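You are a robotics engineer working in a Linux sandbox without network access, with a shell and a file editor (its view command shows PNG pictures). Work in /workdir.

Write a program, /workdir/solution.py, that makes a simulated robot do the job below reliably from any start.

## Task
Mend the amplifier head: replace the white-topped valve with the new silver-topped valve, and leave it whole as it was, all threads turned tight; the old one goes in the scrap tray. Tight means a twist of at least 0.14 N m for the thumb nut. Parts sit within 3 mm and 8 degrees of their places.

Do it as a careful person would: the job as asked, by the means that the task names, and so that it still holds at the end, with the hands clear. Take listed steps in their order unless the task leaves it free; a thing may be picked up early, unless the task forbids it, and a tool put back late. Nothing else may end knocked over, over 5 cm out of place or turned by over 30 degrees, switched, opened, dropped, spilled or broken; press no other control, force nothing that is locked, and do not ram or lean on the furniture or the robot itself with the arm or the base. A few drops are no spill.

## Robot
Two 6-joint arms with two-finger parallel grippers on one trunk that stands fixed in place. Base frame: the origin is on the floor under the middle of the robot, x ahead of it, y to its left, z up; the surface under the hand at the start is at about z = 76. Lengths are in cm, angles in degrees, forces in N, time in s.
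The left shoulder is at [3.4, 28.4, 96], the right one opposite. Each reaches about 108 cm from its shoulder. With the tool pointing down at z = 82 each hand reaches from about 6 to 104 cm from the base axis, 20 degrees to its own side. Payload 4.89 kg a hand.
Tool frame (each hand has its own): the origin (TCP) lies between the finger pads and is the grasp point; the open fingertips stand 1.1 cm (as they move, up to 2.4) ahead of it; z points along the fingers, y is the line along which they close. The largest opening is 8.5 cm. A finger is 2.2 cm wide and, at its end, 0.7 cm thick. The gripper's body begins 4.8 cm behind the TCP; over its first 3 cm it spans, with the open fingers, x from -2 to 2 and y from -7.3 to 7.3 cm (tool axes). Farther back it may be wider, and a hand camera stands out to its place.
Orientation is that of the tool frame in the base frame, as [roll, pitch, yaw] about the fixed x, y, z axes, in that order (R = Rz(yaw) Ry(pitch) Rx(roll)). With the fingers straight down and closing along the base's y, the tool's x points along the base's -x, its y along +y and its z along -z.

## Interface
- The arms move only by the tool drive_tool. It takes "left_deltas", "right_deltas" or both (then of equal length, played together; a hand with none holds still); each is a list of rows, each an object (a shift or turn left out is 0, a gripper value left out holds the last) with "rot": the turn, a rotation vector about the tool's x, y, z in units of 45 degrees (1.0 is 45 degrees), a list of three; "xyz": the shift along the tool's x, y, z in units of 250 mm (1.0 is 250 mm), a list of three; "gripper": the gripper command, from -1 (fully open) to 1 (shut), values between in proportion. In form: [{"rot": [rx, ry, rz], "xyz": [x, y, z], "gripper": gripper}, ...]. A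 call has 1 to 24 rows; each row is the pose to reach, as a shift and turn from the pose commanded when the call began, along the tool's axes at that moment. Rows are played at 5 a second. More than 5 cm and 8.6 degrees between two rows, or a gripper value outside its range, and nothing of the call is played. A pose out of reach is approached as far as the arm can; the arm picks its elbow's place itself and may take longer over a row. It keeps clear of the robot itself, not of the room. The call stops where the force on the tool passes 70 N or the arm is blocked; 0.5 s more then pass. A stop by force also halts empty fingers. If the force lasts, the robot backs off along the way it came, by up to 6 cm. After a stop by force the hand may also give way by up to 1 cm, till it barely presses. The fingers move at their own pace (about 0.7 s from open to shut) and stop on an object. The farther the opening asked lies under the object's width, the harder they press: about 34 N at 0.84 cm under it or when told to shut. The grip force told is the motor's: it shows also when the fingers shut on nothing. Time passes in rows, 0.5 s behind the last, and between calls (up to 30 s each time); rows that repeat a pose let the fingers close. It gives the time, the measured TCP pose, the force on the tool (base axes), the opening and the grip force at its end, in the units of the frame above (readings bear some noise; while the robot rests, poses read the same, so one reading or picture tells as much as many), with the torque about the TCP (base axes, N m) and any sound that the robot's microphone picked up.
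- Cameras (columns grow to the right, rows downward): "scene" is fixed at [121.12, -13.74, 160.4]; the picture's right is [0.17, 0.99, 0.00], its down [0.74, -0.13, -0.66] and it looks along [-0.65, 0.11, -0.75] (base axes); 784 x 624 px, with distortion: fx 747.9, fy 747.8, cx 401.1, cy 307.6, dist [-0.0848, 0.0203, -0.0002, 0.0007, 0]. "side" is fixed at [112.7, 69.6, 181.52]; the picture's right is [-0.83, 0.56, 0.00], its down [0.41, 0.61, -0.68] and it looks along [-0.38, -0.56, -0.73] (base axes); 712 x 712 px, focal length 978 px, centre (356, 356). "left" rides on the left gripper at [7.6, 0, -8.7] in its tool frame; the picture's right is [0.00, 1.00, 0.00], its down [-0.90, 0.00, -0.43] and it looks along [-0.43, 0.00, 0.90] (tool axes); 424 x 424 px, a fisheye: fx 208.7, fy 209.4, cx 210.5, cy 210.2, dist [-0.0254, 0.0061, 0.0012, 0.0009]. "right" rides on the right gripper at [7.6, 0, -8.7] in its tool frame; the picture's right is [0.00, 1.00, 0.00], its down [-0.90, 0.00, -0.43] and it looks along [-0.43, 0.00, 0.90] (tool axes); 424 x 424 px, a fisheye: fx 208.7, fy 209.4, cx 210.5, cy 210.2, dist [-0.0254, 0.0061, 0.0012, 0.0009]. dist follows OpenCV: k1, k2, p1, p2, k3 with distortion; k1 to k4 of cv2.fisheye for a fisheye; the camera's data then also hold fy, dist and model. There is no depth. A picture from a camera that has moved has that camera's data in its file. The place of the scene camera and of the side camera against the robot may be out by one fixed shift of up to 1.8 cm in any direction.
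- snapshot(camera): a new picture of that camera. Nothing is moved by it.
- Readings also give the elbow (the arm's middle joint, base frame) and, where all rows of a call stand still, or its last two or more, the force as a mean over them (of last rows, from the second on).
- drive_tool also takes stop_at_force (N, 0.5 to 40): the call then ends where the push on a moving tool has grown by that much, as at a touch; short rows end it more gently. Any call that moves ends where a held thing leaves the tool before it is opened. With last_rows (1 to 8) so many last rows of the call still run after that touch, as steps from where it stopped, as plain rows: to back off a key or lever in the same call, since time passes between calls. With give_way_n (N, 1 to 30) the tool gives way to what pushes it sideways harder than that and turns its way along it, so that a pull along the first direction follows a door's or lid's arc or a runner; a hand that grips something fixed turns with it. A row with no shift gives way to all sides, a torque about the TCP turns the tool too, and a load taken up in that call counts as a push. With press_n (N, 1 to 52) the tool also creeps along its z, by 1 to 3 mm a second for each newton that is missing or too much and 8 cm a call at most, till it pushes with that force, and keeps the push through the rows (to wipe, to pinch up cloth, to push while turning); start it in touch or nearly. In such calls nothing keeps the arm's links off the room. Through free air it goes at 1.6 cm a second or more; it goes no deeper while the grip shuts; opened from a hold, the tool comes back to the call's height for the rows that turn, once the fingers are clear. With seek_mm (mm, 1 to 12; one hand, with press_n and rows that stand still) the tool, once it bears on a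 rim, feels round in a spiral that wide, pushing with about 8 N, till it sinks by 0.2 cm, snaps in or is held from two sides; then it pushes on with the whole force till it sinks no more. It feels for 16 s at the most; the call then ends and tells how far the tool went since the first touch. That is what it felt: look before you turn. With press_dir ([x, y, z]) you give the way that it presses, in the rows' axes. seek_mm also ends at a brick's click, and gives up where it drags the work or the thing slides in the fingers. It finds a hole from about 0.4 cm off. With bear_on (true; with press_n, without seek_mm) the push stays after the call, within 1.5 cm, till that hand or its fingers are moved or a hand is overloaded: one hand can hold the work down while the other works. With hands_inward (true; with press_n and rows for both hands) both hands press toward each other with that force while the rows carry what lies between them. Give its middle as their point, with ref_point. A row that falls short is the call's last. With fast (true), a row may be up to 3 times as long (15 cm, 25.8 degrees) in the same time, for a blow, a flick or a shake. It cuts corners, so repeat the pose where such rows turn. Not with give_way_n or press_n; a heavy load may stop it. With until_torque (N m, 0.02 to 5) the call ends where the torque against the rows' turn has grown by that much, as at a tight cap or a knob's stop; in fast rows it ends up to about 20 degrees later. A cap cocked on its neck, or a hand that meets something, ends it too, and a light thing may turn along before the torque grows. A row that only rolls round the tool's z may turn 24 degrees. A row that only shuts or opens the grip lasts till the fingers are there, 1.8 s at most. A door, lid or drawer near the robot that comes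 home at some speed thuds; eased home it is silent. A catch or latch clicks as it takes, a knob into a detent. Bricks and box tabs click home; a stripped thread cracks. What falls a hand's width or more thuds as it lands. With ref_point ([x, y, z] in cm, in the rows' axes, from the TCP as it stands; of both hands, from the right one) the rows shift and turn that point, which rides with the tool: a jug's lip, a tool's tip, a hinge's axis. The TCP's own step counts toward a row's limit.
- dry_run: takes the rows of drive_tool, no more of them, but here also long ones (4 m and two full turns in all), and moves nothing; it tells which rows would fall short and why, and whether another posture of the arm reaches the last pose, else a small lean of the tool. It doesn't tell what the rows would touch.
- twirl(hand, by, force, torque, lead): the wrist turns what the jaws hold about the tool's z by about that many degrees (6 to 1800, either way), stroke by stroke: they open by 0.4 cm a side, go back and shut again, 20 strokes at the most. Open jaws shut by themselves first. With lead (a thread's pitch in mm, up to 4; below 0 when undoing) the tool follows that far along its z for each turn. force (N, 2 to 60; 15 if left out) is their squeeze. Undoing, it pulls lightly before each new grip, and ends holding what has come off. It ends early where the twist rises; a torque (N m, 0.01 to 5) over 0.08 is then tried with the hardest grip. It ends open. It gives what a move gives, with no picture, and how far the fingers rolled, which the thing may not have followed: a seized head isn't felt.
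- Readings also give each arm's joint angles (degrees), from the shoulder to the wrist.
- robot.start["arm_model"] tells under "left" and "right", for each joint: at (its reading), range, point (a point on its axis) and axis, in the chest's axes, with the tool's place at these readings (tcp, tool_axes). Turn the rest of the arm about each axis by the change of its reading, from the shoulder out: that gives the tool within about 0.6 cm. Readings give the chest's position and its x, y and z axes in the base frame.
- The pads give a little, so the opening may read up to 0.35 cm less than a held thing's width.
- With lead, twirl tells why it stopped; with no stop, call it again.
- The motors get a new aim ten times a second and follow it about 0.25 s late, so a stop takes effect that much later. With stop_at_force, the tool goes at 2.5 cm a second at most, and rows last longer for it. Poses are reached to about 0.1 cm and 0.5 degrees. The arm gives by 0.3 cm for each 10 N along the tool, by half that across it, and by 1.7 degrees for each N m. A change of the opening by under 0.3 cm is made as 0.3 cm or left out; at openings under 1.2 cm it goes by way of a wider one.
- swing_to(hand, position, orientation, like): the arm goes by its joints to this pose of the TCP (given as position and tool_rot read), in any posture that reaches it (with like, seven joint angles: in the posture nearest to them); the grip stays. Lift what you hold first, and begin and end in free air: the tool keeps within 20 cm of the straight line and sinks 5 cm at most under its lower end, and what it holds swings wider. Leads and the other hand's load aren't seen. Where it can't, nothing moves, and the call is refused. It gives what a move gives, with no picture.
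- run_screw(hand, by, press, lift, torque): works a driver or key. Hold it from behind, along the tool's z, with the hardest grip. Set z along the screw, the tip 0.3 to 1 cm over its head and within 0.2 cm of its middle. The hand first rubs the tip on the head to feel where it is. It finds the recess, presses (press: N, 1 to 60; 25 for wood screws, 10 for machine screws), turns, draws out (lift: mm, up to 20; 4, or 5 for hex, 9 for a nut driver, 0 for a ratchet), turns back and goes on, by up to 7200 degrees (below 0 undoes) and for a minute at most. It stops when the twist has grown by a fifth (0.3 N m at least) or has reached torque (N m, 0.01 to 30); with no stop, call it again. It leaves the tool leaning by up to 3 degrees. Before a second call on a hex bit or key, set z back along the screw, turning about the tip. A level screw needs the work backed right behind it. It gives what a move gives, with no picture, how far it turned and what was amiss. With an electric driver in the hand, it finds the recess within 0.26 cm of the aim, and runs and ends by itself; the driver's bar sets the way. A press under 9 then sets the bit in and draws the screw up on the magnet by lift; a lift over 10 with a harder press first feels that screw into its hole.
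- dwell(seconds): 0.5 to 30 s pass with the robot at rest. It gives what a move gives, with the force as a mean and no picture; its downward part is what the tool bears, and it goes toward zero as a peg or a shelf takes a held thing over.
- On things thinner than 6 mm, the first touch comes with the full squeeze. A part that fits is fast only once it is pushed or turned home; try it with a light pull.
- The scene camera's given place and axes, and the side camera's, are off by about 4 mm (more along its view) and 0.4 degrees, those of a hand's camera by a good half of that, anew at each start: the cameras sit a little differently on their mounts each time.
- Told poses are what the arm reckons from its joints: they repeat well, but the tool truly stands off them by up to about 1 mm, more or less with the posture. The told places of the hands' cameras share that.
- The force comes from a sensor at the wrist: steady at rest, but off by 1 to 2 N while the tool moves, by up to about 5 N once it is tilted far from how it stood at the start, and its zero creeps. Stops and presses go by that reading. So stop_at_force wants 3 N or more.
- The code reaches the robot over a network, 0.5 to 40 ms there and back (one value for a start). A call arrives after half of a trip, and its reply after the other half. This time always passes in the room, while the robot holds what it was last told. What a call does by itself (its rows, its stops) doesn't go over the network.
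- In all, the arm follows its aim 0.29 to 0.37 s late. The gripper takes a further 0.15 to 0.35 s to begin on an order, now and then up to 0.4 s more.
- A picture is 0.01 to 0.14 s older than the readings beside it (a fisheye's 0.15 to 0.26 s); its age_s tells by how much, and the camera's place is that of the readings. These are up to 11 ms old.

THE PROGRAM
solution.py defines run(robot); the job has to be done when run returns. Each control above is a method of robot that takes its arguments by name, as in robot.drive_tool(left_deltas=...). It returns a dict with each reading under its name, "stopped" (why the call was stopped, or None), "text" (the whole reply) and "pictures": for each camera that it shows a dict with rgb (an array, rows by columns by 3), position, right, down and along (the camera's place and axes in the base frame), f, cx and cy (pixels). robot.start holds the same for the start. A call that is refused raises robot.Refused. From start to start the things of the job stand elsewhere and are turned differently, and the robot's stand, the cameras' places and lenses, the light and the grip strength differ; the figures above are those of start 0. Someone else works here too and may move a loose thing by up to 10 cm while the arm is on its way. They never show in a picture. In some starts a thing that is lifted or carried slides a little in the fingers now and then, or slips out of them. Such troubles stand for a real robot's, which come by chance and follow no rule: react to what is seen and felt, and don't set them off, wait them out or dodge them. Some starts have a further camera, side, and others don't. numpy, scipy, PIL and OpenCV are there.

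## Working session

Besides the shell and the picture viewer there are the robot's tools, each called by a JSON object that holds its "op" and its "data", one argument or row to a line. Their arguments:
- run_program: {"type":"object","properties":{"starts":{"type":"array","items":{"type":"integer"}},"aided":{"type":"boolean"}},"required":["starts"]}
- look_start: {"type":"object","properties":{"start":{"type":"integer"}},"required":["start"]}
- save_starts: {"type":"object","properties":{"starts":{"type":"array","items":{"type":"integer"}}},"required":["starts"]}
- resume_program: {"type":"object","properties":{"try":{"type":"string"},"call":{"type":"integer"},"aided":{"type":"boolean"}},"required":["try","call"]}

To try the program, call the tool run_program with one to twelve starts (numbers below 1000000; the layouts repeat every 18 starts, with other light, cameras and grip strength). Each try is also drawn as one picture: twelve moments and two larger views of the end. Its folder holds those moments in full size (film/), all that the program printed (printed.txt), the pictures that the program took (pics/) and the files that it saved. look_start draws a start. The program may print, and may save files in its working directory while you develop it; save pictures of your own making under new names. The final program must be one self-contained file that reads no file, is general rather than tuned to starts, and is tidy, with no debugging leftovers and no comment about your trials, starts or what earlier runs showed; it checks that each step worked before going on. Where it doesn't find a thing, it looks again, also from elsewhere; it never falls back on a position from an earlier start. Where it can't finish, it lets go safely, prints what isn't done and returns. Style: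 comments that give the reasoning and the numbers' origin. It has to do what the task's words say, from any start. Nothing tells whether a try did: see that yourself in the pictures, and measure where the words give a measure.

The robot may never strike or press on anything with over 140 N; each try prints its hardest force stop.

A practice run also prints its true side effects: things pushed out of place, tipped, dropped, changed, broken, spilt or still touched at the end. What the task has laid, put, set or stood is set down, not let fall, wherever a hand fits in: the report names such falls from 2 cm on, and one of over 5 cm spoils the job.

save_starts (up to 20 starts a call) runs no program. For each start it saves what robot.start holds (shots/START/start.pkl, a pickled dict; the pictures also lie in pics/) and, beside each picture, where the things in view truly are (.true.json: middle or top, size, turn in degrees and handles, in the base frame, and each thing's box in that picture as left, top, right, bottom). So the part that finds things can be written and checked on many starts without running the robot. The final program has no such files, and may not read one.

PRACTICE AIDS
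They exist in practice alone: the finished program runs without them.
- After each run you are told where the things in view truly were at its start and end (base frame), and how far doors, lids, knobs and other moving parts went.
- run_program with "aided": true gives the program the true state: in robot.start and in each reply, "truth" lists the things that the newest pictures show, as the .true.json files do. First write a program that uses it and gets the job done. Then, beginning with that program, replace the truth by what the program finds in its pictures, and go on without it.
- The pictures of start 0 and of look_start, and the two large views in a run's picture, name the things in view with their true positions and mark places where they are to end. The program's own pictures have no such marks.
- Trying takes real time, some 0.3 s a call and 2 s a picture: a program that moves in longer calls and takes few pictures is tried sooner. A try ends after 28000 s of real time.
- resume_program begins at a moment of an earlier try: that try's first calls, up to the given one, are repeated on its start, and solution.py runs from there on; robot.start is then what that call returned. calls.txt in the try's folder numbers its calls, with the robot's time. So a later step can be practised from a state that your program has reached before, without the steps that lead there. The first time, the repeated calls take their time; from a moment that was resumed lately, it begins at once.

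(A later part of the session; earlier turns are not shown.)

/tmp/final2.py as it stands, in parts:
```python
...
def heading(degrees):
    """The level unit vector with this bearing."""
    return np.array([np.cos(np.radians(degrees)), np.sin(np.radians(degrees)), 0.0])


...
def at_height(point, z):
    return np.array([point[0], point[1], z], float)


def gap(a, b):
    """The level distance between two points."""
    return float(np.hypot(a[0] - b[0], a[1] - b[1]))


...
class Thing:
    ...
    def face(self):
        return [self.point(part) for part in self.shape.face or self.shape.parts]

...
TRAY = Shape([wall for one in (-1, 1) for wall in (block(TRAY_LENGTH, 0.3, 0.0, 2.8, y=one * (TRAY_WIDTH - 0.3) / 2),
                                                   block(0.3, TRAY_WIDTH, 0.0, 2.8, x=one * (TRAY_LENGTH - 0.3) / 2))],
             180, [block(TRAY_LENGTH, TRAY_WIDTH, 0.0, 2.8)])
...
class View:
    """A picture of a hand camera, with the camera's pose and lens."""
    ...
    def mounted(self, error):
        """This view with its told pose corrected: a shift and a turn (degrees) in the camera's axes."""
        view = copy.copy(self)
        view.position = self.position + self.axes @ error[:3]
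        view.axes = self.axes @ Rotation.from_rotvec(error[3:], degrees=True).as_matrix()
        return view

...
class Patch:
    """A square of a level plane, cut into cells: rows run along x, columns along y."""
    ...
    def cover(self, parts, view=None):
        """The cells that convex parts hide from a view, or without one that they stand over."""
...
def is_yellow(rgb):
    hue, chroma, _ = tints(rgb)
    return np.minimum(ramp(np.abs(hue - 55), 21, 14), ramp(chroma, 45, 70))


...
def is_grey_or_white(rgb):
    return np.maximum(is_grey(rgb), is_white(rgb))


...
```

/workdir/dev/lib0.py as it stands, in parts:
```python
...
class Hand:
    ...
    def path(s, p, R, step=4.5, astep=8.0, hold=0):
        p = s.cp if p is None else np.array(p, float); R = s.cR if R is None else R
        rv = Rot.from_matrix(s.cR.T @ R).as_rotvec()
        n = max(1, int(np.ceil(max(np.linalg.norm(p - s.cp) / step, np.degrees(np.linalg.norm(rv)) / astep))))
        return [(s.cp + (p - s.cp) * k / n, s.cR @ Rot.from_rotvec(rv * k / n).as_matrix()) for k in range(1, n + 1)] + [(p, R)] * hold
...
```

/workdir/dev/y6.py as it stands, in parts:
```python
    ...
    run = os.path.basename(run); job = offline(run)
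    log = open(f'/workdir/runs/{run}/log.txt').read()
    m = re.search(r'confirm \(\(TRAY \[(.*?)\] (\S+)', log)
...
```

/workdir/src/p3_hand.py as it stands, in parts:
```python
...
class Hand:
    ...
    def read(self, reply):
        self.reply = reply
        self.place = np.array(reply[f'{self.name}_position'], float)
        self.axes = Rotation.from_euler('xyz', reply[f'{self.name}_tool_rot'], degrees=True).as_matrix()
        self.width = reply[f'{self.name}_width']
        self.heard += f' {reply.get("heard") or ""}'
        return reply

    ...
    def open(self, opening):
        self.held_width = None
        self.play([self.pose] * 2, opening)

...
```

View /workdir/runs/076_start181/film.png

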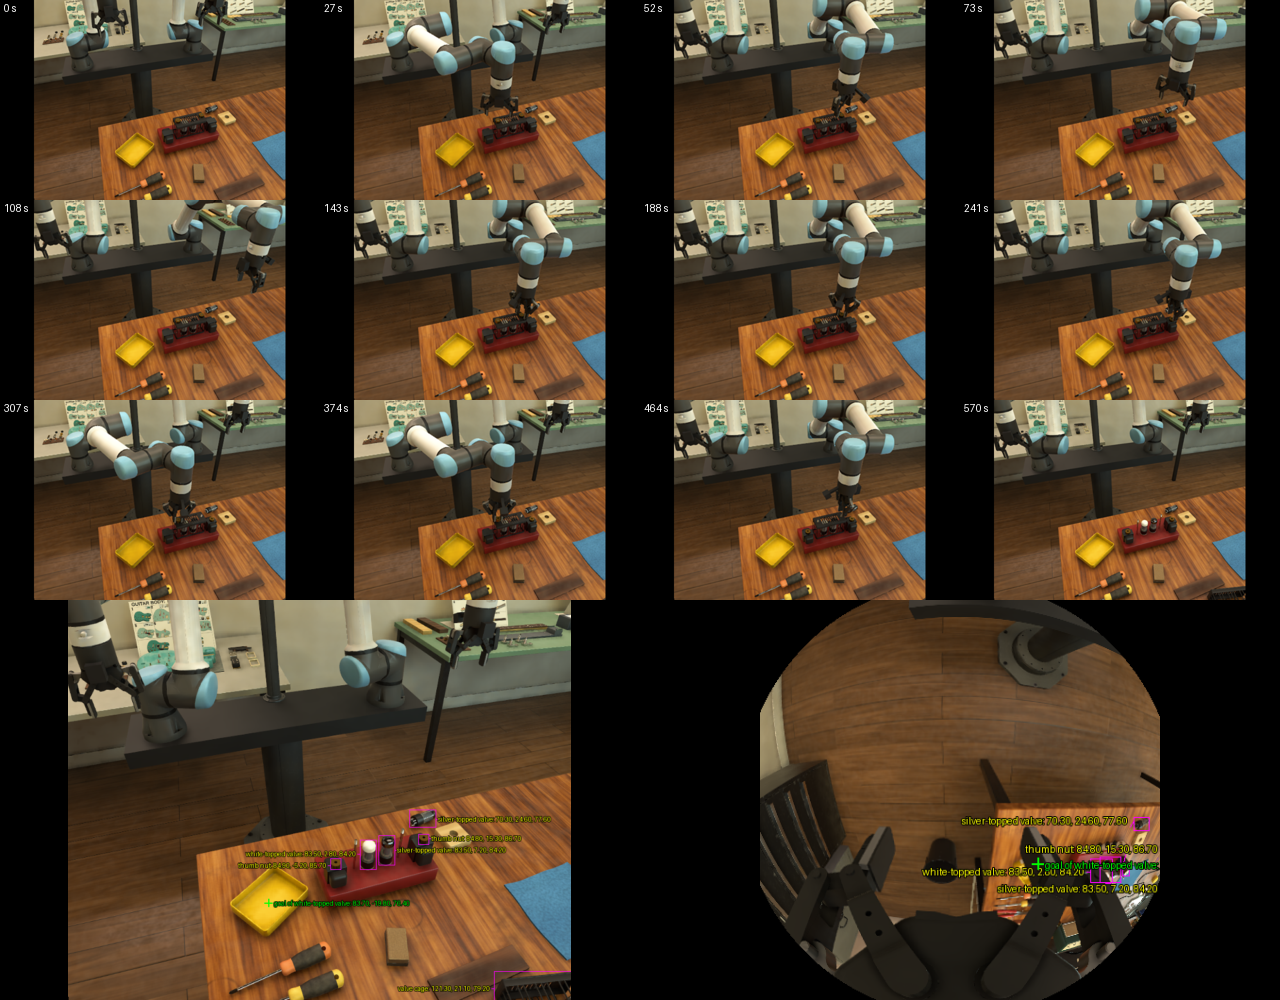

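View /workdir/runs/076_start185/film.png

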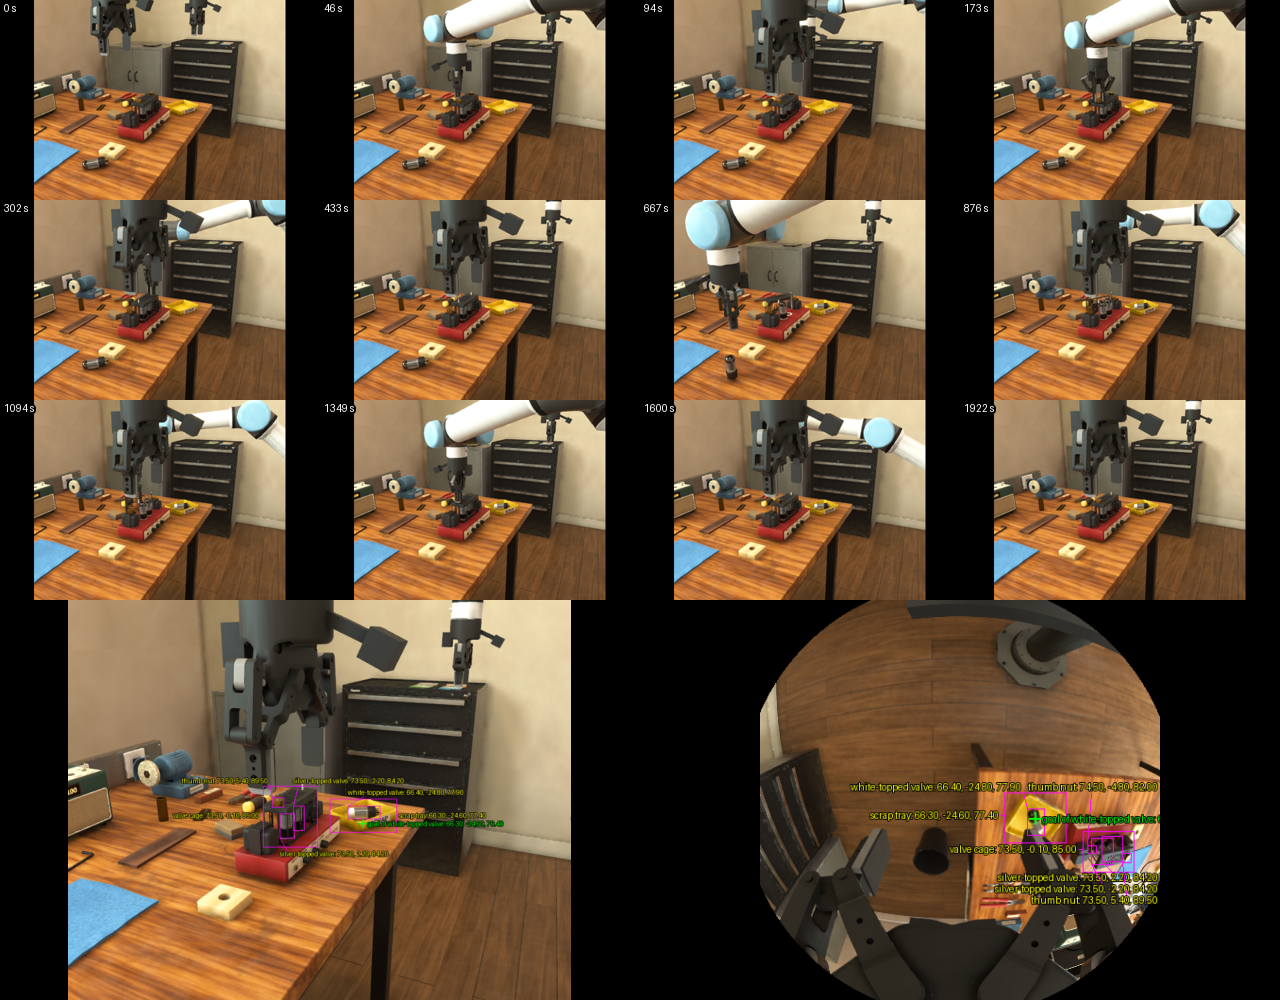

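```bash
cd /workdir; ls runs/076_start177/pics | grep -E '^2[0-9][0-9]_.*png'; ls dev; ls runs | wc -l; for f in runs/*/log.txt; do grep -H -A3 "^\*.* LOST" $f | grep -E "LOST" | sed 's#runs/##; s#/log.txt##'; done | wc -l
```

```text
236_right.png
239_right.png
243_right.png
246_right.png
259_right.png
278_right.png
283_right.png
286_right.png
290_right.png
295_right.png
build.sh
c1.png
c2.png
cam.py
crop.py
e1.py
e2.py
e3.py
e4.py
e5.py
e6.py
e7.py
e8.py
e9.py
lg
lib0.py
ls.py
m1.png
m2.png
maps.py
mont.py
mounts.pkl
nutdata.py
off.py
pre.py
sheet.py
short.sh
sub.py
vt.py
x1.py
x2.py
x3.py
x4.py
x5.py
x6.py
x7.py
y1.py
y2.py
y3.py
y4.py
y5.py
y6.py
y7.py
y8.py
z1.py
z2.py
z3.py
z4.py
z5.py
z6.py
z7.py
227
51
```

```bash
cd /workdir; cat > /tmp/slips.py <<'E'
import glob,re
for f in sorted(glob.glob('runs/*/log.txt')):
    L=open(f).read().split('\n')
    for i,l in enumerate(L):
        if ' LOST ' in l:
            carry=[x for x in L[:i] if ' carry ' in x][-1:]
            prev=L[i-1]
            nxt=[x for x in L[i:i+400] if ' take ' in x or 'nudge' in x or 'Traceback' in x or 'nut on stud' in x][:1]
            c=re.sub(r'\s+',' ',carry[0].split('carry ')[1].split('lowest')[0]) if carry else ''
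            print(f.split('/')[1], '|', c[:75], '|', re.sub(r'\s+',' ',l.split('LOST')[1]), '|', re.sub(r'\s+',' ',nxt[0].split('] ',1)[1])[:45] if nxt else '')
E
python3 /tmp/slips.py
```

```text
015_start10 | valve ca [0.09 0.05 3.52] w=5.55 yaw -90 tilt 0 hand -90 0 |  left [65.21 4.98 87.02] 2.55 | 
015_start12 | thumb nu [-0.03 0.09 1.96] w=2.16 yaw -126 tilt 0 hand -0 0 |  left [56.99 22.02 94.77] 0.00 | Traceback (most recent call last):
015_start6 | thumb nu [-0.41 0.01 1.98] w=2.05 yaw 157 tilt 0 hand 0 0 |  left [51.5 12.13 92.1 ] 0.00 | Traceback (most recent call last):
015_start7 | valve ca [0.09 0.05 3.49] w=5.57 yaw -90 tilt 0 hand 90 0 |  right [50.04 -0.02 98.7 ] 3.84 | Traceback (most recent call last):
015_start8 | thumb nu [-0.06 0.07 1.96] w=2.16 yaw -123 tilt 0 hand 0 0 |  left [65.86 5.84 94.74] 0.00 | Traceback (most recent call last):
025_start7 | cage left [78.51 5.89 83.5 ] -> [63.45 -0.04 88.5 ] 90.00 0.00  |  left [63.5 -0.08 98.64] 0.51 | Traceback (most recent call last):
027_start12 | new valve left [71.05 42.33 78.67] -> [68.35 49.02 79.22] -108.76 -45.00  |  left [68.34 49.06 83.09] 0.00 | take new valve [65.68 42.97 76. ] -114.60 -> 
027_start6 | left nut left [63.49 5.33 92.62] -> [64.8 10.13 88.7 ] 89.82 0.00  |  left [63.49 5.35 93.77] 0.00 | take left nut [63.49 5.23 89. ] 0.00 -> [63.6
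027_start8 | new valve left [70.99 15.43 78.69] -> [75.17 25.96 81.44] 72.27 -45.00  |  left [70.99 15.47 82.87] 2.35 | take new valve [70.17 11.2 76. ] 73.40 -> [69
029_start11 | old valve right [83.48 -4.97 84.15] -> [ 88.86 -31.8 79.55] -84.80 -8.00  |  right [ 88.87 -31.81 82.9 ] 0.00 | take old valve [ 90.16 -35.08 76. ] 45.57 -> 
030_start19 | cage left [91.97 23.9 83.5 ] -> [83.49 4.96 88.5 ] -90.31 0.00  |  left [92. 23.9 91.17] 3.04 | take cage [89.72 22.31 76. ] 117.05 -> [88.56
030_start21 | right nut right [ 68.49 -10.42 92.65] -> [ 69.76 -15.19 87.7 ] 90.05 0.00  |  right [ 69.6 -14.67 91.1 ] 0.00 | take right nut [ 55.43 -27.25 76. ] 0.00 -> [
030_start32 | cage right [ 92.13 -22.74 83.49] -> [83.56 -0.22 88.49] -89.82 8.00  |  right [ 92.13 -22.71 90.73] 3.57 | take cage [ 91.84 -23.06 76. ] 83.05 -> [ 91.
034_start36 | right nut right [ 74.71 -10.18 87.7 ] -> [73.38 -5.46 92.75] 90.00 0.00  |  right [ 74.73 -10.14 91.71] 0.00 | take right nut [ 72.23 -11.08 85.15] 78.51 ->
034_start36 | right nut right [ 82.91 -13.55 78.55] -> [73.38 -5.46 92.75] 135.00 0.00  |  right [ 82.91 -13.55 80.05] 0.00 | take right nut [ 83.02 -13.55 76. ] 135.00 ->
034_start46 | left nut left [79.73 15.03 88.7 ] -> [78.44 10.3 92.75] -90.00 0.00  |  left [79.74 15.02 90.23] 0.00 | take left nut [79.31 15.22 86.15] 630.00 -> [
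035_start38 |  |  right [78.46 -7.83 88.78] 2.85 | take old valve [80.09 -8.03 85.15] 45.00 -> [
036_start39 |  |  right [68.61 -7.76 90.88] 0.00 | take old valve [68.9 -6.94 81. ] 90.00 -> [68
037_start42 |  |  right [67.88 -2.95 90.75] 2.36 | take old valve [67.87 -2.03 81. ] 135.00 -> [
039_start38 |  |  right [78.46 -7.87 88.81] 2.85 | take old valve [78.32 -7.2 81. ] 90.00 -> [78
040_start39 |  |  right [68.68 -7.81 90.85] 0.00 | take old valve [68.8 -7.1 81. ] 90.00 -> [68.
041_start42 |  |  right [67.91 -2.92 90.71] 2.39 | take old valve [68.17 -2.15 81. ] 135.00 -> [
042_start44 | new valve left [71.21 16.68 78.69] -> [75.19 25.95 82.34] 73.68 -45.00  |  left [78.61 -7.07 90.96] 0.00 | take new valve [78.71 -7.25 81. ] 90.00 -> [7
043_start49 | new valve left [66.13 37.93 78.69] -> [63.95 44.7 82.34] 15.90 -45.00  |  left [64.23 2.64 91.43] 0.00 | take new valve [64.22 2.52 81. ] 0.00 -> [64.
044_start38 |  |  left [78.58 -4.83 92.47] 0.00 | take cage [78.56 -5. 81. ] 89.96 -> [78.8 -4.
044_start38 | cage left [90.59 7.47 83.49] -> [78.69 -4.74 88.49] 89.86 8.00  |  left [85.56 2.36 97.42] 0.72 | Traceback (most recent call last):
045_start39 |  |  left [68.53 -5.11 96.49] 0.00 | take cage [68.53 -4.95 81. ] 90.45 -> [68.44 
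046_start42 |  |  left [ 63.59 0.05 100.19] 0.00 | take cage [63.47 0.17 81. ] 89.60 -> [63.34 -
047_start43 |  |  right [ 65.97 0.95 100.17] 0.00 | take cage [ 73.98 -11.85 76. ] 178.57 -> [ 73
048_start44 |  |  right [ 78.4 -5.16 100.17] 0.00 | take cage [78.56 -5.17 81. ] 90.04 -> [78.59 
049_start39 |  |  left [68.47 0.38 94.18] 0.00 | take left nut [68.33 0.51 89. ] 315.00 -> [68
050_start42 |  |  left [63.76 6.07 94.18] 0.00 | take left nut [62.79 14.73 76. ] 270.00 -> [6
051_start43 |  |  left [63.86 6.91 94.17] 0.00 | take left nut [62.72 10.11 86.15] 270.00 -> [
052_start49 |  |  left [68.37 10.31 94.17] 0.00 | take left nut [68.29 10.43 89. ] 360.00 -> [6
053_start53 |  |  left [64.13 2.22 94.19] 0.00 | take left nut [65.12 6.07 86.15] 249.25 -> [6
054_start42 |  |  left [63.76 6.18 94.21] 0.00 | take left nut [56.34 20.96 76. ] 74.27 -> [56
055_start49 |  |  left [68.44 10.24 94.17] 0.00 | nut on stud 0.58
060_start119 | left nut left [78.61 10.44 78.55] -> [80. 25.5 78.55] -90.00 0.00  |  left [78.68 10.48 80.08] 0.00 | take left nut [78.82 10.48 76. ] 630.00 -> [7
061_start132 | cage right [63.56 -0.08 88.5 ] -> [80. 6. 83.5] 30.02 0.00  |  right [ 63.57 -0.07 100.2 ] 3.44 | take cage [63.99 -0.12 81. ] 89.88 -> [64.19 
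061_start133 | new valve left [52.67 20.91 78.69] -> [60.91 19.01 82.34] -112.20 -45.00  |  left [52.68 20.95 84.54] 0.00 | take new valve [54.02 17.73 76. ] -107.24 -> 
061_start137 | right nut right [ 83.5 -10.62 92.7 ] -> [ 84.78 -15.23 87.7 ] 89.94 0.00  |  right [ 84.81 -15.17 89.29] 0.00 | take right nut [ 85.04 -14.52 85.15] 90.00 ->
061_start142 | cage left [93.83 2.99 83.15] -> [90.43 5.35 83.15] 94.39 45.00  |  left [93.91 2.91 88.38] 4.56 | take cage [93.63 3.1 76. ] 92.80 -> [93.59 3.
071_start171 | cage left [78.49 -4.89 88.49] -> [90.42 7.64 83.49] 120.10 8.00  |  left [78.47 -4.96 99.35] 0.00 | take cage [78.44 -4.97 81. ] 89.90 -> [78.93 
071_start172 | left nut left [78.48 10.39 92.72] -> [79.79 15.13 88.7 ] 90.12 0.00  |  left [78.5 10.39 94.2 ] 0.00 | nut on stud 0.58Traceback (most recent call last):
  File "/tmp/slips.py", line 10, in <module>
    print(f.split('/')[1], '|', c[:75], '|', re.sub(r'\s+',' ',l.split('LOST')[1]), '|', re.sub(r'\s+',' ',nxt[0].split('] ',1)[1])[:45] if nxt else '')
                                                                                                           ~~~~~~~~~~~~~~~~~~~~^^^
IndexError: list index out of range
```

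```bash
cd /workdir; grep -n "snap " runs/076_start177/log.txt | awk -F: '{print $2}' | head -30 | tail -8; sed -n 236,252p runs/076_start177/log.txt | cut -c1-220; cat dev/off.py | head -40; python3 - <<'E'
from PIL import Image
ims=[Image.open(f'runs/076_start177/pics/{n}_right.png').resize((640,640)) for n in (246,259)]
o=Image.new('RGB',(1280,640))
for i,m in enumerate(ims): o.paste(m,(640*i,0))
o.save('/tmp/t177.png')
E
grep -h "tray from the hand" runs/*/log.txt | awk '{print $NF}' | sort -n | tr '\n' ' '
```

```text
 208 [470] snap right
 220 [496] snap right
 238 [539] snap right
 242 [547] snap right
 245 [552] snap right
 249 [563] snap right
 254 [574] snap right
 264 [595] snap right
 214 [482] r 2x [73.55 -7.74 87.27] 90 -24 err [-0.06  0.06  0.03] o=0.0 w=2.84 gf=36.2 f=[0.0, -0.9, 0.8] m=0.05   
*214 [482] carry old valve right [73.55 -7.74 87.27] -> [ 73.48 -33.02  79.28] -89.89 60.00 lowest max 83.70 42
!215 [484] r 4x [73.55 -7.74 88.77] 90 -24 err [-0.06 -0.01 -0.04] o=None w=2.84 gf=35.7 f=[-0.1, -0.5, -0.5] m=-0.04  heard=pop 
 216 [485] r 1x [73.55 -7.74 90.77] 90 -24 err [-0.08  0.   -0.01] o=None w=2.84 gf=36.1 f=[0.0, -0.8, -1.1] m=-0.04   
 217 [490] r 24x [ 64.96 -23.42  86.93] -22 28 err [-0.04  0.07 -0.06] o=None w=2.84 gf=35.9 f=[0.2, -0.7, -0.9] m=-0.05   
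 218 [494] r 17x [ 73.48 -33.02  84.08] -90 60 err [-0.11  0.05 -0.12] o=None w=2.84 gf=35.2 f=[1.1, -1.2, 0.3] m=0.07   
 219 [496] r 2x [ 73.48 -33.02  84.08] -90 60 err [-0.11  0.03 -0.11] o=None w=2.84 gf=36.2 f=[1.1, -0.9, 0.5] m=0.07   
 220 [496] snap right
*220 [496] tray from the hand [ 73.47 -30.01  76.  ] [ 73.59 -20.99  76.  ] 89.17 0.41
*220 [496] carry old valve right [ 73.48 -33.02  84.08] -> [ 73.6  -24.    79.28] -89.89 60.00 lowest max 88.20 8
 221 [497] r 1x [ 73.48 -33.02  84.08] -90 60 err [-0.11  0.03 -0.11] o=None w=2.84 gf=35.7 f=[1.2, -1.1, 0.6] m=0.08   
 222 [498] r 1x [ 73.48 -33.02  84.08] -90 60 err [-0.11  0.03 -0.11] o=None w=2.84 gf=35.9 f=[1.2, -1.1, 0.4] m=0.08   
 223 [500] r 7x [ 73.6  -24.    91.08] -90 60 err [-0.05  0.   -0.04] o=None w=2.84 gf=35.5 f=[1.3, -1.8, 0.2] m=0.08   
 224 [502] r 17x [ 73.6  -24.    82.78] -90 60 err [0.   0.01 4.48] o=None w=2.84 gf=35.5 f=[1.6, -1.4, 0.0] m=0.11 stop_at_force=6.00 stopped in row 10 (right hand)=the force on the tool changed by as much as was asked;
 225 [504] r 24x [ 73.6  -23.99  82.47] -90 60 err [-0.07  0.01  4.41] o=None w=2.84 gf=36.1 f=[0.8, -0.6, 1.5] m=0.03 stop_at_force=3.50 stopped in row 5 (right hand)=the force on the tool changed by as much as was aske
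*225 [504] set down [-0.07  0.02  7.6 ]
*225 [504] carry old valve right [ 73.53 -23.98  86.88] -> [83.   -8.16 83.07] 90.11 -24.00 lowest max 98.80 49
import sys,pickle,os
os.chdir('/tmp')
src=''.join(open(f'/workdir/src/{f}').read() for f in sorted(os.listdir('/workdir/src')) if f.startswith('p'))+open('/workdir/src/dbg.py').read()+open('/workdir/dev/pre.py').read()
exec(src)
class Fake:
    Refused=RuntimeError
    def __init__(s,n): s.start=pickle.load(open(f'/workdir/shots/{n}/start.pkl','rb'))
    drive_tool=snapshot=twirl=dwell=dry_run=None
def offline(run): return boot(Fake(int(run.split('start')[1])%18),run)
0.37 0.40 0.40 0.40 0.41 0.41 0.41 0.41 0.41 0.41 0.41 0.41 0.41 0.41 0.41 0.42 0.42 0.42 0.42 0.42 0.42 0.42 0.42 0.42 0.42 0.42 0.42 0.42 0.43 0.43 0.43 0.44 0.44 0.44 0.45 0.45 0.45 0.45 0.45 0.45 0.46 0.46 0.46 0.47 0.47 0.47 0.47 0.47 0.47 0.47 0.47 0.47 0.48 0.48 0.48 0.48 0.48 0.48 0.48 0.48 0.48 0.48 0.48 0.48 0.48 0.48 0.48 0.48 0.49 0.49 0.49 0.49 0.49 0.49 0.49 0.49 0.49 0.49 0.49 0.50 0.50 0.50 0.50 0.50 0.50 0.50 0.50 0.51 0.51 0.52 0.53 0.53 0.53 0.53 0.53 0.53 0.54 0.54 0.54 0.56 0.57 0.57 0.57 0.57 0.57 0.57 0.58 0.59 0.59 0.59 0.59 0.60 0.60 0.60 0.61 0.61 0.62 0.62 0.62 0.63 0.64 0.66 0.68 0.70 0.71 
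```

View /tmp/t177.png

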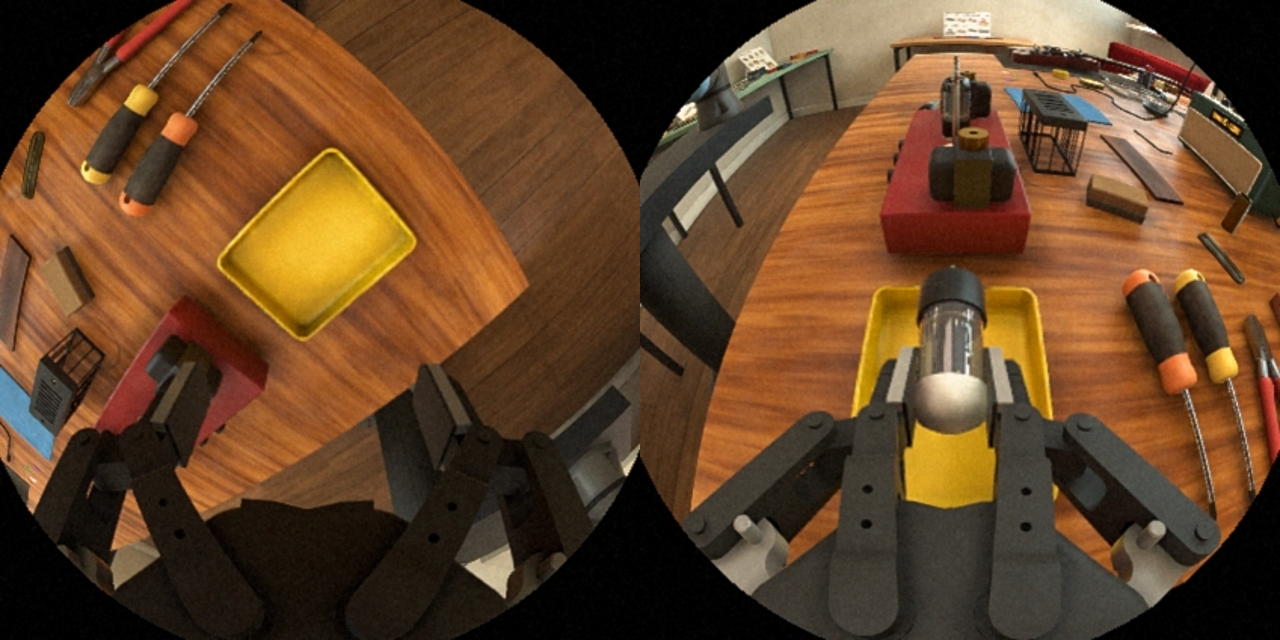

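```bash
cd /workdir; cat dev/pre.py; ls runs/076_start177; cat > /tmp/tr.py <<'E'
import glob,re,numpy as np
for f in sorted(glob.glob('runs/*/log.txt')):
    for l in open(f):
        if 'tray from the hand' in l:
            v=[np.array(x.split(),float) for x in re.findall(r'\[([^\]]*)\]',l)[1:]]
            if np.hypot(*(v[0]-v[1])[:2])>1.2: print(f.split('/')[1], l.strip())
            break
E
python3 /tmp/tr.py; grep -l "tray from the hand" runs/*/log.txt | wc -l
```

```text
def boot(robot, run):
    dbg_start(robot)
    if 'arm_model' not in robot.start: robot.start['arm_model']=pickle.load(open('/workdir/shots/0/start.pkl','rb'))['arm_model']
    robot.start.setdefault('chest position',[0,0,96])
    job=Job(robot)
    st=pickle.load(open(f'/workdir/runs/{run}/state.pkl','rb'))
    job.bare=st['bare']
    for k,(s,p,y) in st['things'].items():
        job.things[k]=Thing(TRANSFORMERS[k.split()[0]] if "transformer" in k else globals()[s],p,y,seated=k=="cage")
    for h,(m,s) in zip(job.hands,st['hands']): h.mount,h.studs=m,s
    rel=(job.bench.points-job.amp.place)@heading(job.amp.yaw+90)
    job.bare&=rel<19
    job.beyond_edge=[replace(job.amp, shape=Shape([block(140.0, 50.0, 0.0, 0.0, y=19.5 + 25.0)]))]
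    log=open(f'/workdir/runs/{run}/log.txt').read()
    import re
    nf=[float(x) for x in re.findall(r'nut felt (\S+)',log)]
    job.nut_height=dict(zip((job.left,job.right),nf))
    m=re.search(r'cage felt \((\S+) (\S+)\)',log)
    if m: job.cage_height={job.right:float(m.group(1)),job.left:float(m.group(2))}
    m=re.search(r'white -1=(\S+) 1=(\S+)',log)
    if m: job.socket_end=-1 if float(m.group(1))>float(m.group(2)) else 1
    return job
def go(job, steps):
    try:
        for s in steps: dbg('STEP'); s()
        print('done')
    except Exception as e: dbg_fail(); print('FAIL',repr(e))
    job.stand_back(); dbg_end(job)
def show(robot, tag, names=('thumb',), cam='scene'):
    robot.snapshot(camera=cam)
    print(tag,[(t['name'][:7],np.array(t['centre']),t['yaw'],t['tilt']) for t in _D['truth'] if 'centre' in t and t['name'].startswith(names)])
calls.txt
film
film.png
log.txt
map.png
pics
printed.txt
solution.py
state.pkl
038_start43 *27 [476] tray from the hand [ 63.49 -33.96  76.  ] [ 69.48 -29.    76.  ] 92.31 0.61
061_start136 *219 [474] tray from the hand [ 75.45 -22.31  76.  ] [ 73.99 -23.74  76.  ] 182.92 0.41
076_start177 *220 [496] tray from the hand [ 73.47 -30.01  76.  ] [ 73.59 -20.99  76.  ] 89.17 0.41
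101
```

```bash
cd /workdir; cat > dev/traytest.py <<'E'
exec(open('/workdir/dev/off.py').read())
import glob,re,json
from PIL import Image
def load(run,k):
    fs=sorted((f for f in glob.glob(f'/workdir/runs/{run}/pics/*.json') if not f.split('/')[-1].startswith('000') and 'true' not in f),key=lambda f:int(f.split('/')[-1].split('_')[0]))
    f=fs[k]; d=json.load(open(f)); return f,d
def view_of(f):
    d=json.load(open(f)); 
    if 'camera' in d and isinstance(d['camera'],dict): d=d['camera']
    d=dict(d); d['rgb']=np.array(Image.open(f[:-5]+'.png').convert('RGB'))
    return d
data=[]
for f in sorted(glob.glob('/workdir/runs/*/log.txt')):
    run=f.split('/')[-2]; k=-1; yaw=None
    for l in open(f):
        if '] snap ' in l: k+=1
        if 'confirm ((TRAY' in l: yaw=float(l.split(']')[2].split()[0])
        if 'tray from the hand' in l:
            v=[np.array(x.split(),float) for x in re.findall(r'\[([^\]]*)\]',l)[1:]]
            if yaw is not None and os.path.exists(f'/workdir/runs/{run}/state.pkl'):
                try: data.append((run,load(run,k)[0],v[0],yaw))
                except Exception as e: print(run,e)
            break
print(len(data)); print(json.load(open(data[-1][1])))
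pickle.dump(data,open('/tmp/traydata.pkl','wb'))
E
python3 dev/traytest.py; grep -n "def \|json" dev/lib0.py | head
```

```text
91
{'position': [78.78, -38.04, 94.87], 'right': [0.9653, 0.2612, 0.0024], 'down': [0.2167, -0.7954, -0.5662], 'along': [-0.1459, 0.5471, -0.8243], 'f': 208.7, 'cx': 210.5, 'cy': 210.2, 'fy': 209.4, 'dist': [-0.0254, 0.0061, 0.0012, 0.0009], 'model': 'fisheye', 'age_s': 0.26}
4:def rpy(r): return Rot.from_euler('xyz', r, degrees=True).as_matrix()
5:def rotz(a): return Rot.from_euler('z', a, degrees=True).as_matrix()
6:def roty(a): return Rot.from_euler('y', a, degrees=True).as_matrix()
7:def rotx(a): return Rot.from_euler('x', a, degrees=True).as_matrix()
9:def down(yaw=0, lean=0): return rotz(yaw) @ DOWN @ roty(lean)
10:def grip_of(w): return float(np.clip(1 - 2 * w / 8.5, -1, 1))
13:    def __init__(s, robot, name):
16:    def take(s, r):
22:    def sync(s): s.cp, s.cR = s.p.copy(), s.R.copy()
23:    def show(s, tag=''):
```

```bash
cd /workdir; cat > dev/traytest2.py <<'E'
exec(open('/workdir/dev/off.py').read())
import json
from PIL import Image
from multiprocessing import Pool
def view_of(f):
    d=json.load(open(f)); d['rgb']=np.array(Image.open(f[:-5]+'.png').convert('RGB')); return d
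def follow_tray(view, tray, cell=0.3):
    centre = at_height(tray.place, tray.top - 1.0)
    stencil, patch = Patch(centre, 12.0, cell), Patch(centre, 24.0, cell)
    colours = view.colours(patch.points)
    votes = (is_yellow(colours) * (is_grey_or_white(colours) < 0)).astype(np.float32)
    spots, turns = Patch(tray.place, 12.0, cell).points, np.arange(-30, 31, 5)
    scores = np.array([cv2.matchTemplate(votes, stencil.cover(replace(tray, yaw=tray.yaw + change).face(), view), cv2.TM_CCORR) for change in turns]) * cell ** 2
    scores -= PRIOR * np.linalg.norm(spots - tray.place, axis=-1)
    k, row, column = np.unravel_index(scores.argmax(), scores.shape)
    n=scores.shape[1]//2
    return Thing(TRAY, spots[row, column], tray.yaw + turns[k], scores.max()), scores[:,n,n].max()
PRIOR=float(sys.argv[1])
def one(e):
    run,f,p,yaw=e
    st=pickle.load(open(f'/workdir/runs/{run}/state.pkl','rb'))
    hand=f.split('_')[-1][:-5]
    v=View(view_of(f)).mounted(st['hands'][hand=='left'][0])
    t,s0=follow_tray(v,Thing(TRAY,p,yaw))
    rng=np.random.default_rng(len(f)+int(p[0]*100)); errs=[]
    for k in range(8):
        d=heading(rng.uniform(0,360))*rng.uniform(3,10)
        u,_=follow_tray(v,Thing(TRAY,p+d,yaw+rng.uniform(-20,20))); errs.append(gap(u.place,p))
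    return f'{run} {t.place-p} dyaw {t.yaw-yaw:.0f} {t.score:.0f} {s0:.0f} errs {np.round(errs,1)}'
data=pickle.load(open('/tmp/traydata.pkl','rb'))
with Pool(4) as P:
    for r in P.map(one,data): print(r)
E
nproc; time python3 dev/traytest2.py 0.5
```

```text
2
027_start0 [ 0.  -0.3  0. ] dyaw 0 62 59 errs [0.6 0.6 0.3 0.2 0.5 0.5 0.6 0.6]
027_start1 [ 0.  -0.3  0. ] dyaw 0 76 76 errs [0.4 0.4 0.7 0.4 0.4 0.8 0.7 0.2]
027_start10 [0. 0. 0.] dyaw 0 79 79 errs [0.  0.2 0.4 0.5 0.3 0.4 0.2 0.2]
027_start11 [0. 0. 0.] dyaw 0 74 74 errs [0.2 0.4 0.1 0.3 0.3 0.6 0.7 0.2]
027_start12 [0.  0.3 0. ] dyaw 0 74 72 errs [0.5 0.7 0.3 0.7 0.5 0.6 0.7 0.1]
027_start14 [ 0.  -0.3  0. ] dyaw 0 63 61 errs [0.6 0.7 0.3 0.2 0.7 0.9 0.4 0.2]
027_start3 [0. 0. 0.] dyaw 0 80 80 errs [0.3 0.1 0.6 0.3 0.7 0.3 0.4 0.5]
027_start4 [0.  0.3 0. ] dyaw 0 72 72 errs [0.8 0.7 0.4 0.3 0.4 0.6 0.3 0.1]
027_start6 [0. 0. 0.] dyaw 0 75 75 errs [0.4 0.5 0.2 0.1 0.5 0.4 0.5 0.2]
027_start8 [0. 0. 0.] dyaw 0 73 73 errs [0.3 0.5 0.3 0.8 0.9 0.6 0.2 0.5]
029_start1 [0.3 0.  0. ] dyaw 0 72 70 errs [0.5 0.3 0.2 0.5 0.6 0.5 0.4 0.3]
029_start11 [0. 0. 0.] dyaw 0 103 103 errs [0.7 0.3 0.6 0.5 0.1 0.3 0.7 0.6]
029_start13 [0. 0. 0.] dyaw 0 74 74 errs [0.3 0.5 0.4 0.5 0.1 0.5 0.5 0.9]
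029_start15 [-0.3  0.   0. ] dyaw 0 70 67 errs [0.5 0.1 0.4 0.1 0.1 0.2 0.6 0.9]
029_start16 [0. 0. 0.] dyaw 0 64 64 errs [0.3 0.5 0.4 0.5 0.6 0.4 0.4 0.6]
029_start17 [0.  0.3 0. ] dyaw 0 84 83 errs [0.6 0.5 0.7 0.1 0.3 0.2 0.8 0.6]
029_start2 [-0.3  0.   0. ] dyaw 0 79 79 errs [0.6 0.9 0.3 0.5 0.5 0.1 0.3 0.3]
029_start25 [0. 0. 0.] dyaw 0 80 80 errs [0.2 0.7 0.3 0.1 0.3 0.3 0.4 0.3]
029_start28 [ 0.  -0.3  0. ] dyaw 0 76 75 errs [0.4 0.3 0.2 0.3 0.2 0.1 0.4 0.3]
029_start4 [0. 0. 0.] dyaw 0 78 78 errs [0.5 0.3 0.4 0.4 0.5 0.4 0.5 0.5]
029_start5 [0. 0. 0.] dyaw 0 87 87 errs [0.5 0.6 0.4 0.7 0.6 0.8 0.4 0.6]
029_start9 [-0.3  0.3  0. ] dyaw 0 103 103 errs [0.  0.2 0.4 0.2 0.2 0.3 0.9 0.2]
030_start1 [ 0.  -0.3  0. ] dyaw 0 76 76 errs [0.4 0.4 0.7 0.1 0.5 0.8 0.7 0.2]
030_start11 [0. 0. 0.] dyaw 0 80 80 errs [0.3 0.3 0.3 0.1 0.5 0.6 0.3 0.5]
030_start15 [0. 0. 0.] dyaw 0 80 80 errs [0.1 0.5 0.5 0.5 0.6 0.6 0.4 0.6]
030_start19 [0. 0. 0.] dyaw 0 74 74 errs [0.4 0.4 0.7 0.4 0.4 0.8 0.7 0.2]
030_start21 [0. 0. 0.] dyaw 0 79 79 errs [0.5 0.1 0.9 0.5 0.4 0.5 0.7 0.4]
030_start24 [0.  0.3 0. ] dyaw 0 78 76 errs [0.3 0.1 0.3 0.2 1.  0.3 0.5 0.4]
030_start30 [0. 0. 0.] dyaw 0 77 77 errs [0.4 0.5 0.1 0.9 0.5 0.3 0.2 0.4]
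030_start32 [ 0.  -0.3  0. ] dyaw 0 75 74 errs [0.2 0.3 0.4 0.5 0.6 0.3 0.2 0.6]
030_start4 [0. 0. 0.] dyaw 0 80 80 errs [0.5 0.3 0.2 0.4 0.5 0.3 0.5 0.5]
030_start5 [0. 0. 0.] dyaw 0 80 80 errs [0.4 0.2 0.4 0.6 0.5 0.5 0.7 0.7]
030_start9 [0. 0. 0.] dyaw 0 74 74 errs [0.5 0.4 0.1 0.4 0.2 0.6 0.3 0.2]
034_start36 [0. 0. 0.] dyaw 0 66 66 errs [0.3 0.4 0.4 0.3 0.2 0.3 0.6 0.4]
034_start38 [0. 0. 0.] dyaw 0 66 66 errs [0.2 0.3 0.5 0.3 0.6 0.2 0.5 0.5]
034_start39 [ 0.  -0.3  0. ] dyaw 0 69 68 errs [0.3 0.4 0.3 0.4 0.6 0.3 0.5 0.6]
034_start42 [ 0.  -0.3  0. ] dyaw 0 64 61 errs [0.7 0.2 0.5 0.3 0.7 0.5 0.3 0.8]
034_start43 [0. 0. 0.] dyaw 0 64 64 errs [0.3 0.2 0.4 0.3 0.4 0.3 0.4 0.2]
034_start44 [ 0.  -0.3  0. ] dyaw 0 70 69 errs [0.4 0.4 0.1 0.3 0.5 0.3 0.7 0.7]
034_start46 [0. 0. 0.] dyaw 0 62 62 errs [0.1 0.5 0.3 0.3 0.7 0.5 0.6 0.7]
034_start48 [0. 0. 0.] dyaw 0 63 63 errs [0.2 0.5 0.5 0.3 0.9 0.  0.2 0.2]
034_start49 [0. 0. 0.] dyaw 0 68 68 errs [0.4 0.3 0.4 0.4 0.4 0.6 0.3 0.6]
034_start52 [ 0.  -0.3  0. ] dyaw 0 40 40 errs [0.7 0.6 0.4 0.6 0.4 0.6 0.3 0.5]
034_start53 [0. 0. 0.] dyaw 0 64 64 errs [0.3 0.4 0.6 0.3 0.3 0.4 0.4 0.3]
034_start55 [ 0.  -0.3  0. ] dyaw 0 70 68 errs [0.4 0.4 0.5 0.1 0.5 0.4 0.7 0.2]
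061_start132 [0. 0. 0.] dyaw 0 64 64 errs [0.5 0.5 0.4 0.2 0.4 0.4 0.4 0.6]
061_start133 [0. 0. 0.] dyaw 0 57 57 errs [0.3 0.2 0.3 0.4 0.1 0.4 0.3 0.1]
061_start134 [ 0.  -0.3  0. ] dyaw 0 57 57 errs [0.2 0.4 0.3 0.3 0.3 0.8 0.3 0.2]
061_start135 [ 0.  -0.3  0. ] dyaw 0 67 66 errs [0.1 0.  0.2 0.1 0.3 0.8 0.5 0.5]
061_start136 [0.  0.3 0. ] dyaw 0 60 60 errs [0.7 0.4 0.4 0.3 0.8 0.5 0.2 0.7]
061_start137 [0. 0. 0.] dyaw 0 60 60 errs [0.6 0.5 0.2 0.6 0.2 0.4 0.3 0.4]
061_start138 [0.  0.3 0. ] dyaw 0 67 67 errs [0.6 0.3 0.5 0.4 0.4 0.6 0.3 0.4]
061_start139 [ 0.3 -0.3  0. ] dyaw 0 64 64 errs [0.5 0.4 0.1 0.3 0.8 0.6 0.3 0.5]
061_start140 [0. 0. 0.] dyaw 0 68 68 errs [0.6 0.4 0.5 0.4 0.3 0.4 0.6 0.3]
061_start141 [0. 0. 0.] dyaw 0 67 67 errs [0.4 0.5 0.2 0.1 0.8 0.3 0.5 0.7]
061_start142 [-0.3 -0.3  0. ] dyaw 0 58 58 errs [0.4 0.6 0.5 0.7 0.5 0.6 0.6 0.5]
061_start143 [0. 0. 0.] dyaw 0 63 63 errs [0.4 0.2 0.4 0.3 0.3 0.3 0.3 0.4]
063_start144 [0. 0. 0.] dyaw 0 69 69 errs [0.2 0.4 0.3 0.2 0.1 0.2 0.6 0.7]
063_start145 [0. 0. 0.] dyaw 0 69 69 errs [0.2 0.6 0.4 0.7 0.2 0.2 0.4 0.4]
063_start146 [0. 0. 0.] dyaw 0 67 67 errs [0.2 0.2 0.7 0.2 0.5 0.4 0.3 0.7]
063_start147 [0. 0. 0.] dyaw 0 69 69 errs [0.4 0.4 0.3 0.3 0.  0.3 0.6 0.6]
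063_start148 [0. 0. 0.] dyaw 0 69 69 errs [0.5 0.1 0.3 0.4 0.3 0.7 0.3 0.2]
063_start149 [0. 0. 0.] dyaw 0 61 61 errs [0.1 0.4 0.4 0.3 0.4 0.3 0.4 0.3]
063_start150 [0.  0.3 0. ] dyaw 0 67 66 errs [0.7 0.4 0.9 0.9 0.9 0.4 0.1 0.2]
063_start151 [0.  0.3 0. ] dyaw 0 64 63 errs [0.5 0.1 0.8 1.  0.5 0.3 0.2 0.7]
063_start152 [0. 0. 0.] dyaw 0 58 58 errs [0.3 0.4 0.1 0.3 0.3 0.8 0.3 0.2]
063_start153 [0. 0. 0.] dyaw 0 68 68 errs [0.3 0.6 0.3 0.7 0.1 0.5 0.4 0.2]
063_start154 [0. 0. 0.] dyaw 0 66 66 errs [0.3 0.6 0.2 0.4 0.5 0.3 0.5 0.2]
063_start159 [ 0.  -0.3  0. ] dyaw 0 68 67 errs [0.3 0.2 0.1 0.6 0.4 0.2 0.6 0.8]
071_start149 [0. 0. 0.] dyaw 0 62 62 errs [0.1 0.4 0.8 0.6 0.4 0.3 0.4 0.3]
071_start155 [0. 0. 0.] dyaw 0 68 68 errs [0.5 0.4 0.3 0.3 0.3 0.4 0.5 0.4]
071_start167 [0. 0. 0.] dyaw 0 66 66 errs [0.5 0.4 0.3 0.5 0.6 0.1 0.4 0.3]
071_start168 [0. 0. 0.] dyaw 0 64 64 errs [0.5 0.1 0.3 0.3 0.6 0.7 0.5 0.1]
071_start169 [ 0.  -0.3  0. ] dyaw 0 63 62 errs [0.5 0.1 0.7 0.6 0.8 0.8 0.6 0.3]
071_start170 [0. 0. 0.] dyaw 0 66 66 errs [0.7 0.3 0.7 0.4 0.7 0.4 0.6 0.1]
071_start171 [ 0.  -0.3  0. ] dyaw 0 66 66 errs [0.4 0.4 0.3 0.7 0.2 0.4 0.1 0.2]
071_start173 [ 0.  -0.3  0. ] dyaw 0 60 58 errs [0.3 0.3 0.2 0.6 0.3 0.5 0.5 0.3]
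071_start174 [ 0.  -0.3  0. ] dyaw 0 52 51 errs [0.2 0.3 0.4 0.4 0.1 0.6 0.6 0.4]
071_start175 [0. 0. 0.] dyaw 0 37 37 errs [0.3 0.5 0.2 0.4 0.4 0.2 0.2 0. ]
071_start176 [-0.3  0.   0. ] dyaw 0 63 63 errs [0.6 0.6 0.3 0.2 0.3 0.1 0.3 0.4]
076_start177 [ 0.  -0.3  0. ] dyaw 0 46 44 errs [0.5 0.6 0.5 0.6 0.2 0.5 0.9 0.4]
076_start178 [-0.3 -0.3  0. ] dyaw 0 64 64 errs [0.2 0.3 0.4 0.1 0.5 0.6 0.2 0.7]
076_start179 [ 0.  -0.3  0. ] dyaw 0 61 60 errs [0.4 0.4 0.8 0.4 0.4 0.3 0.6 0.6]
076_start180 [ 0.  -0.3  0. ] dyaw 0 68 67 errs [0.5 0.4 0.3 0.6 0.6 0.3 0.3 0.4]
076_start182 [-0.3 -0.3  0. ] dyaw 0 62 62 errs [0.2 0.8 0.6 0.3 0.5 0.3 0.4 0.6]
076_start183 [0. 0. 0.] dyaw 0 66 66 errs [0.6 0.3 0.6 0.7 0.1 0.7 0.3 0.3]
076_start184 [ 0.  -0.3  0. ] dyaw 0 66 66 errs [0.5 0.1 0.3 0.4 0.5 0.7 0.6 0.1]
076_start185 [0. 0. 0.] dyaw 0 77 77 errs [0.9 0.5 0.5 0.6 0.4 0.7 0.4 0.4]
076_start186 [0.  0.3 0. ] dyaw 0 67 65 errs [0.7 0.2 0.2 0.5 0.2 0.3 0.2 0.5]
076_start187 [ 0.  -0.3  0. ] dyaw 0 54 54 errs [0.2 0.6 0.6 0.  0.3 0.4 0.2 0.7]
076_start188 [ 0.  -0.3  0. ] dyaw 0 63 63 errs [0.7 0.3 0.7 0.6 0.7 0.4 0.6 0.1]
real	0m9.296s
user	0m18.012s
sys	0m0.127s
```

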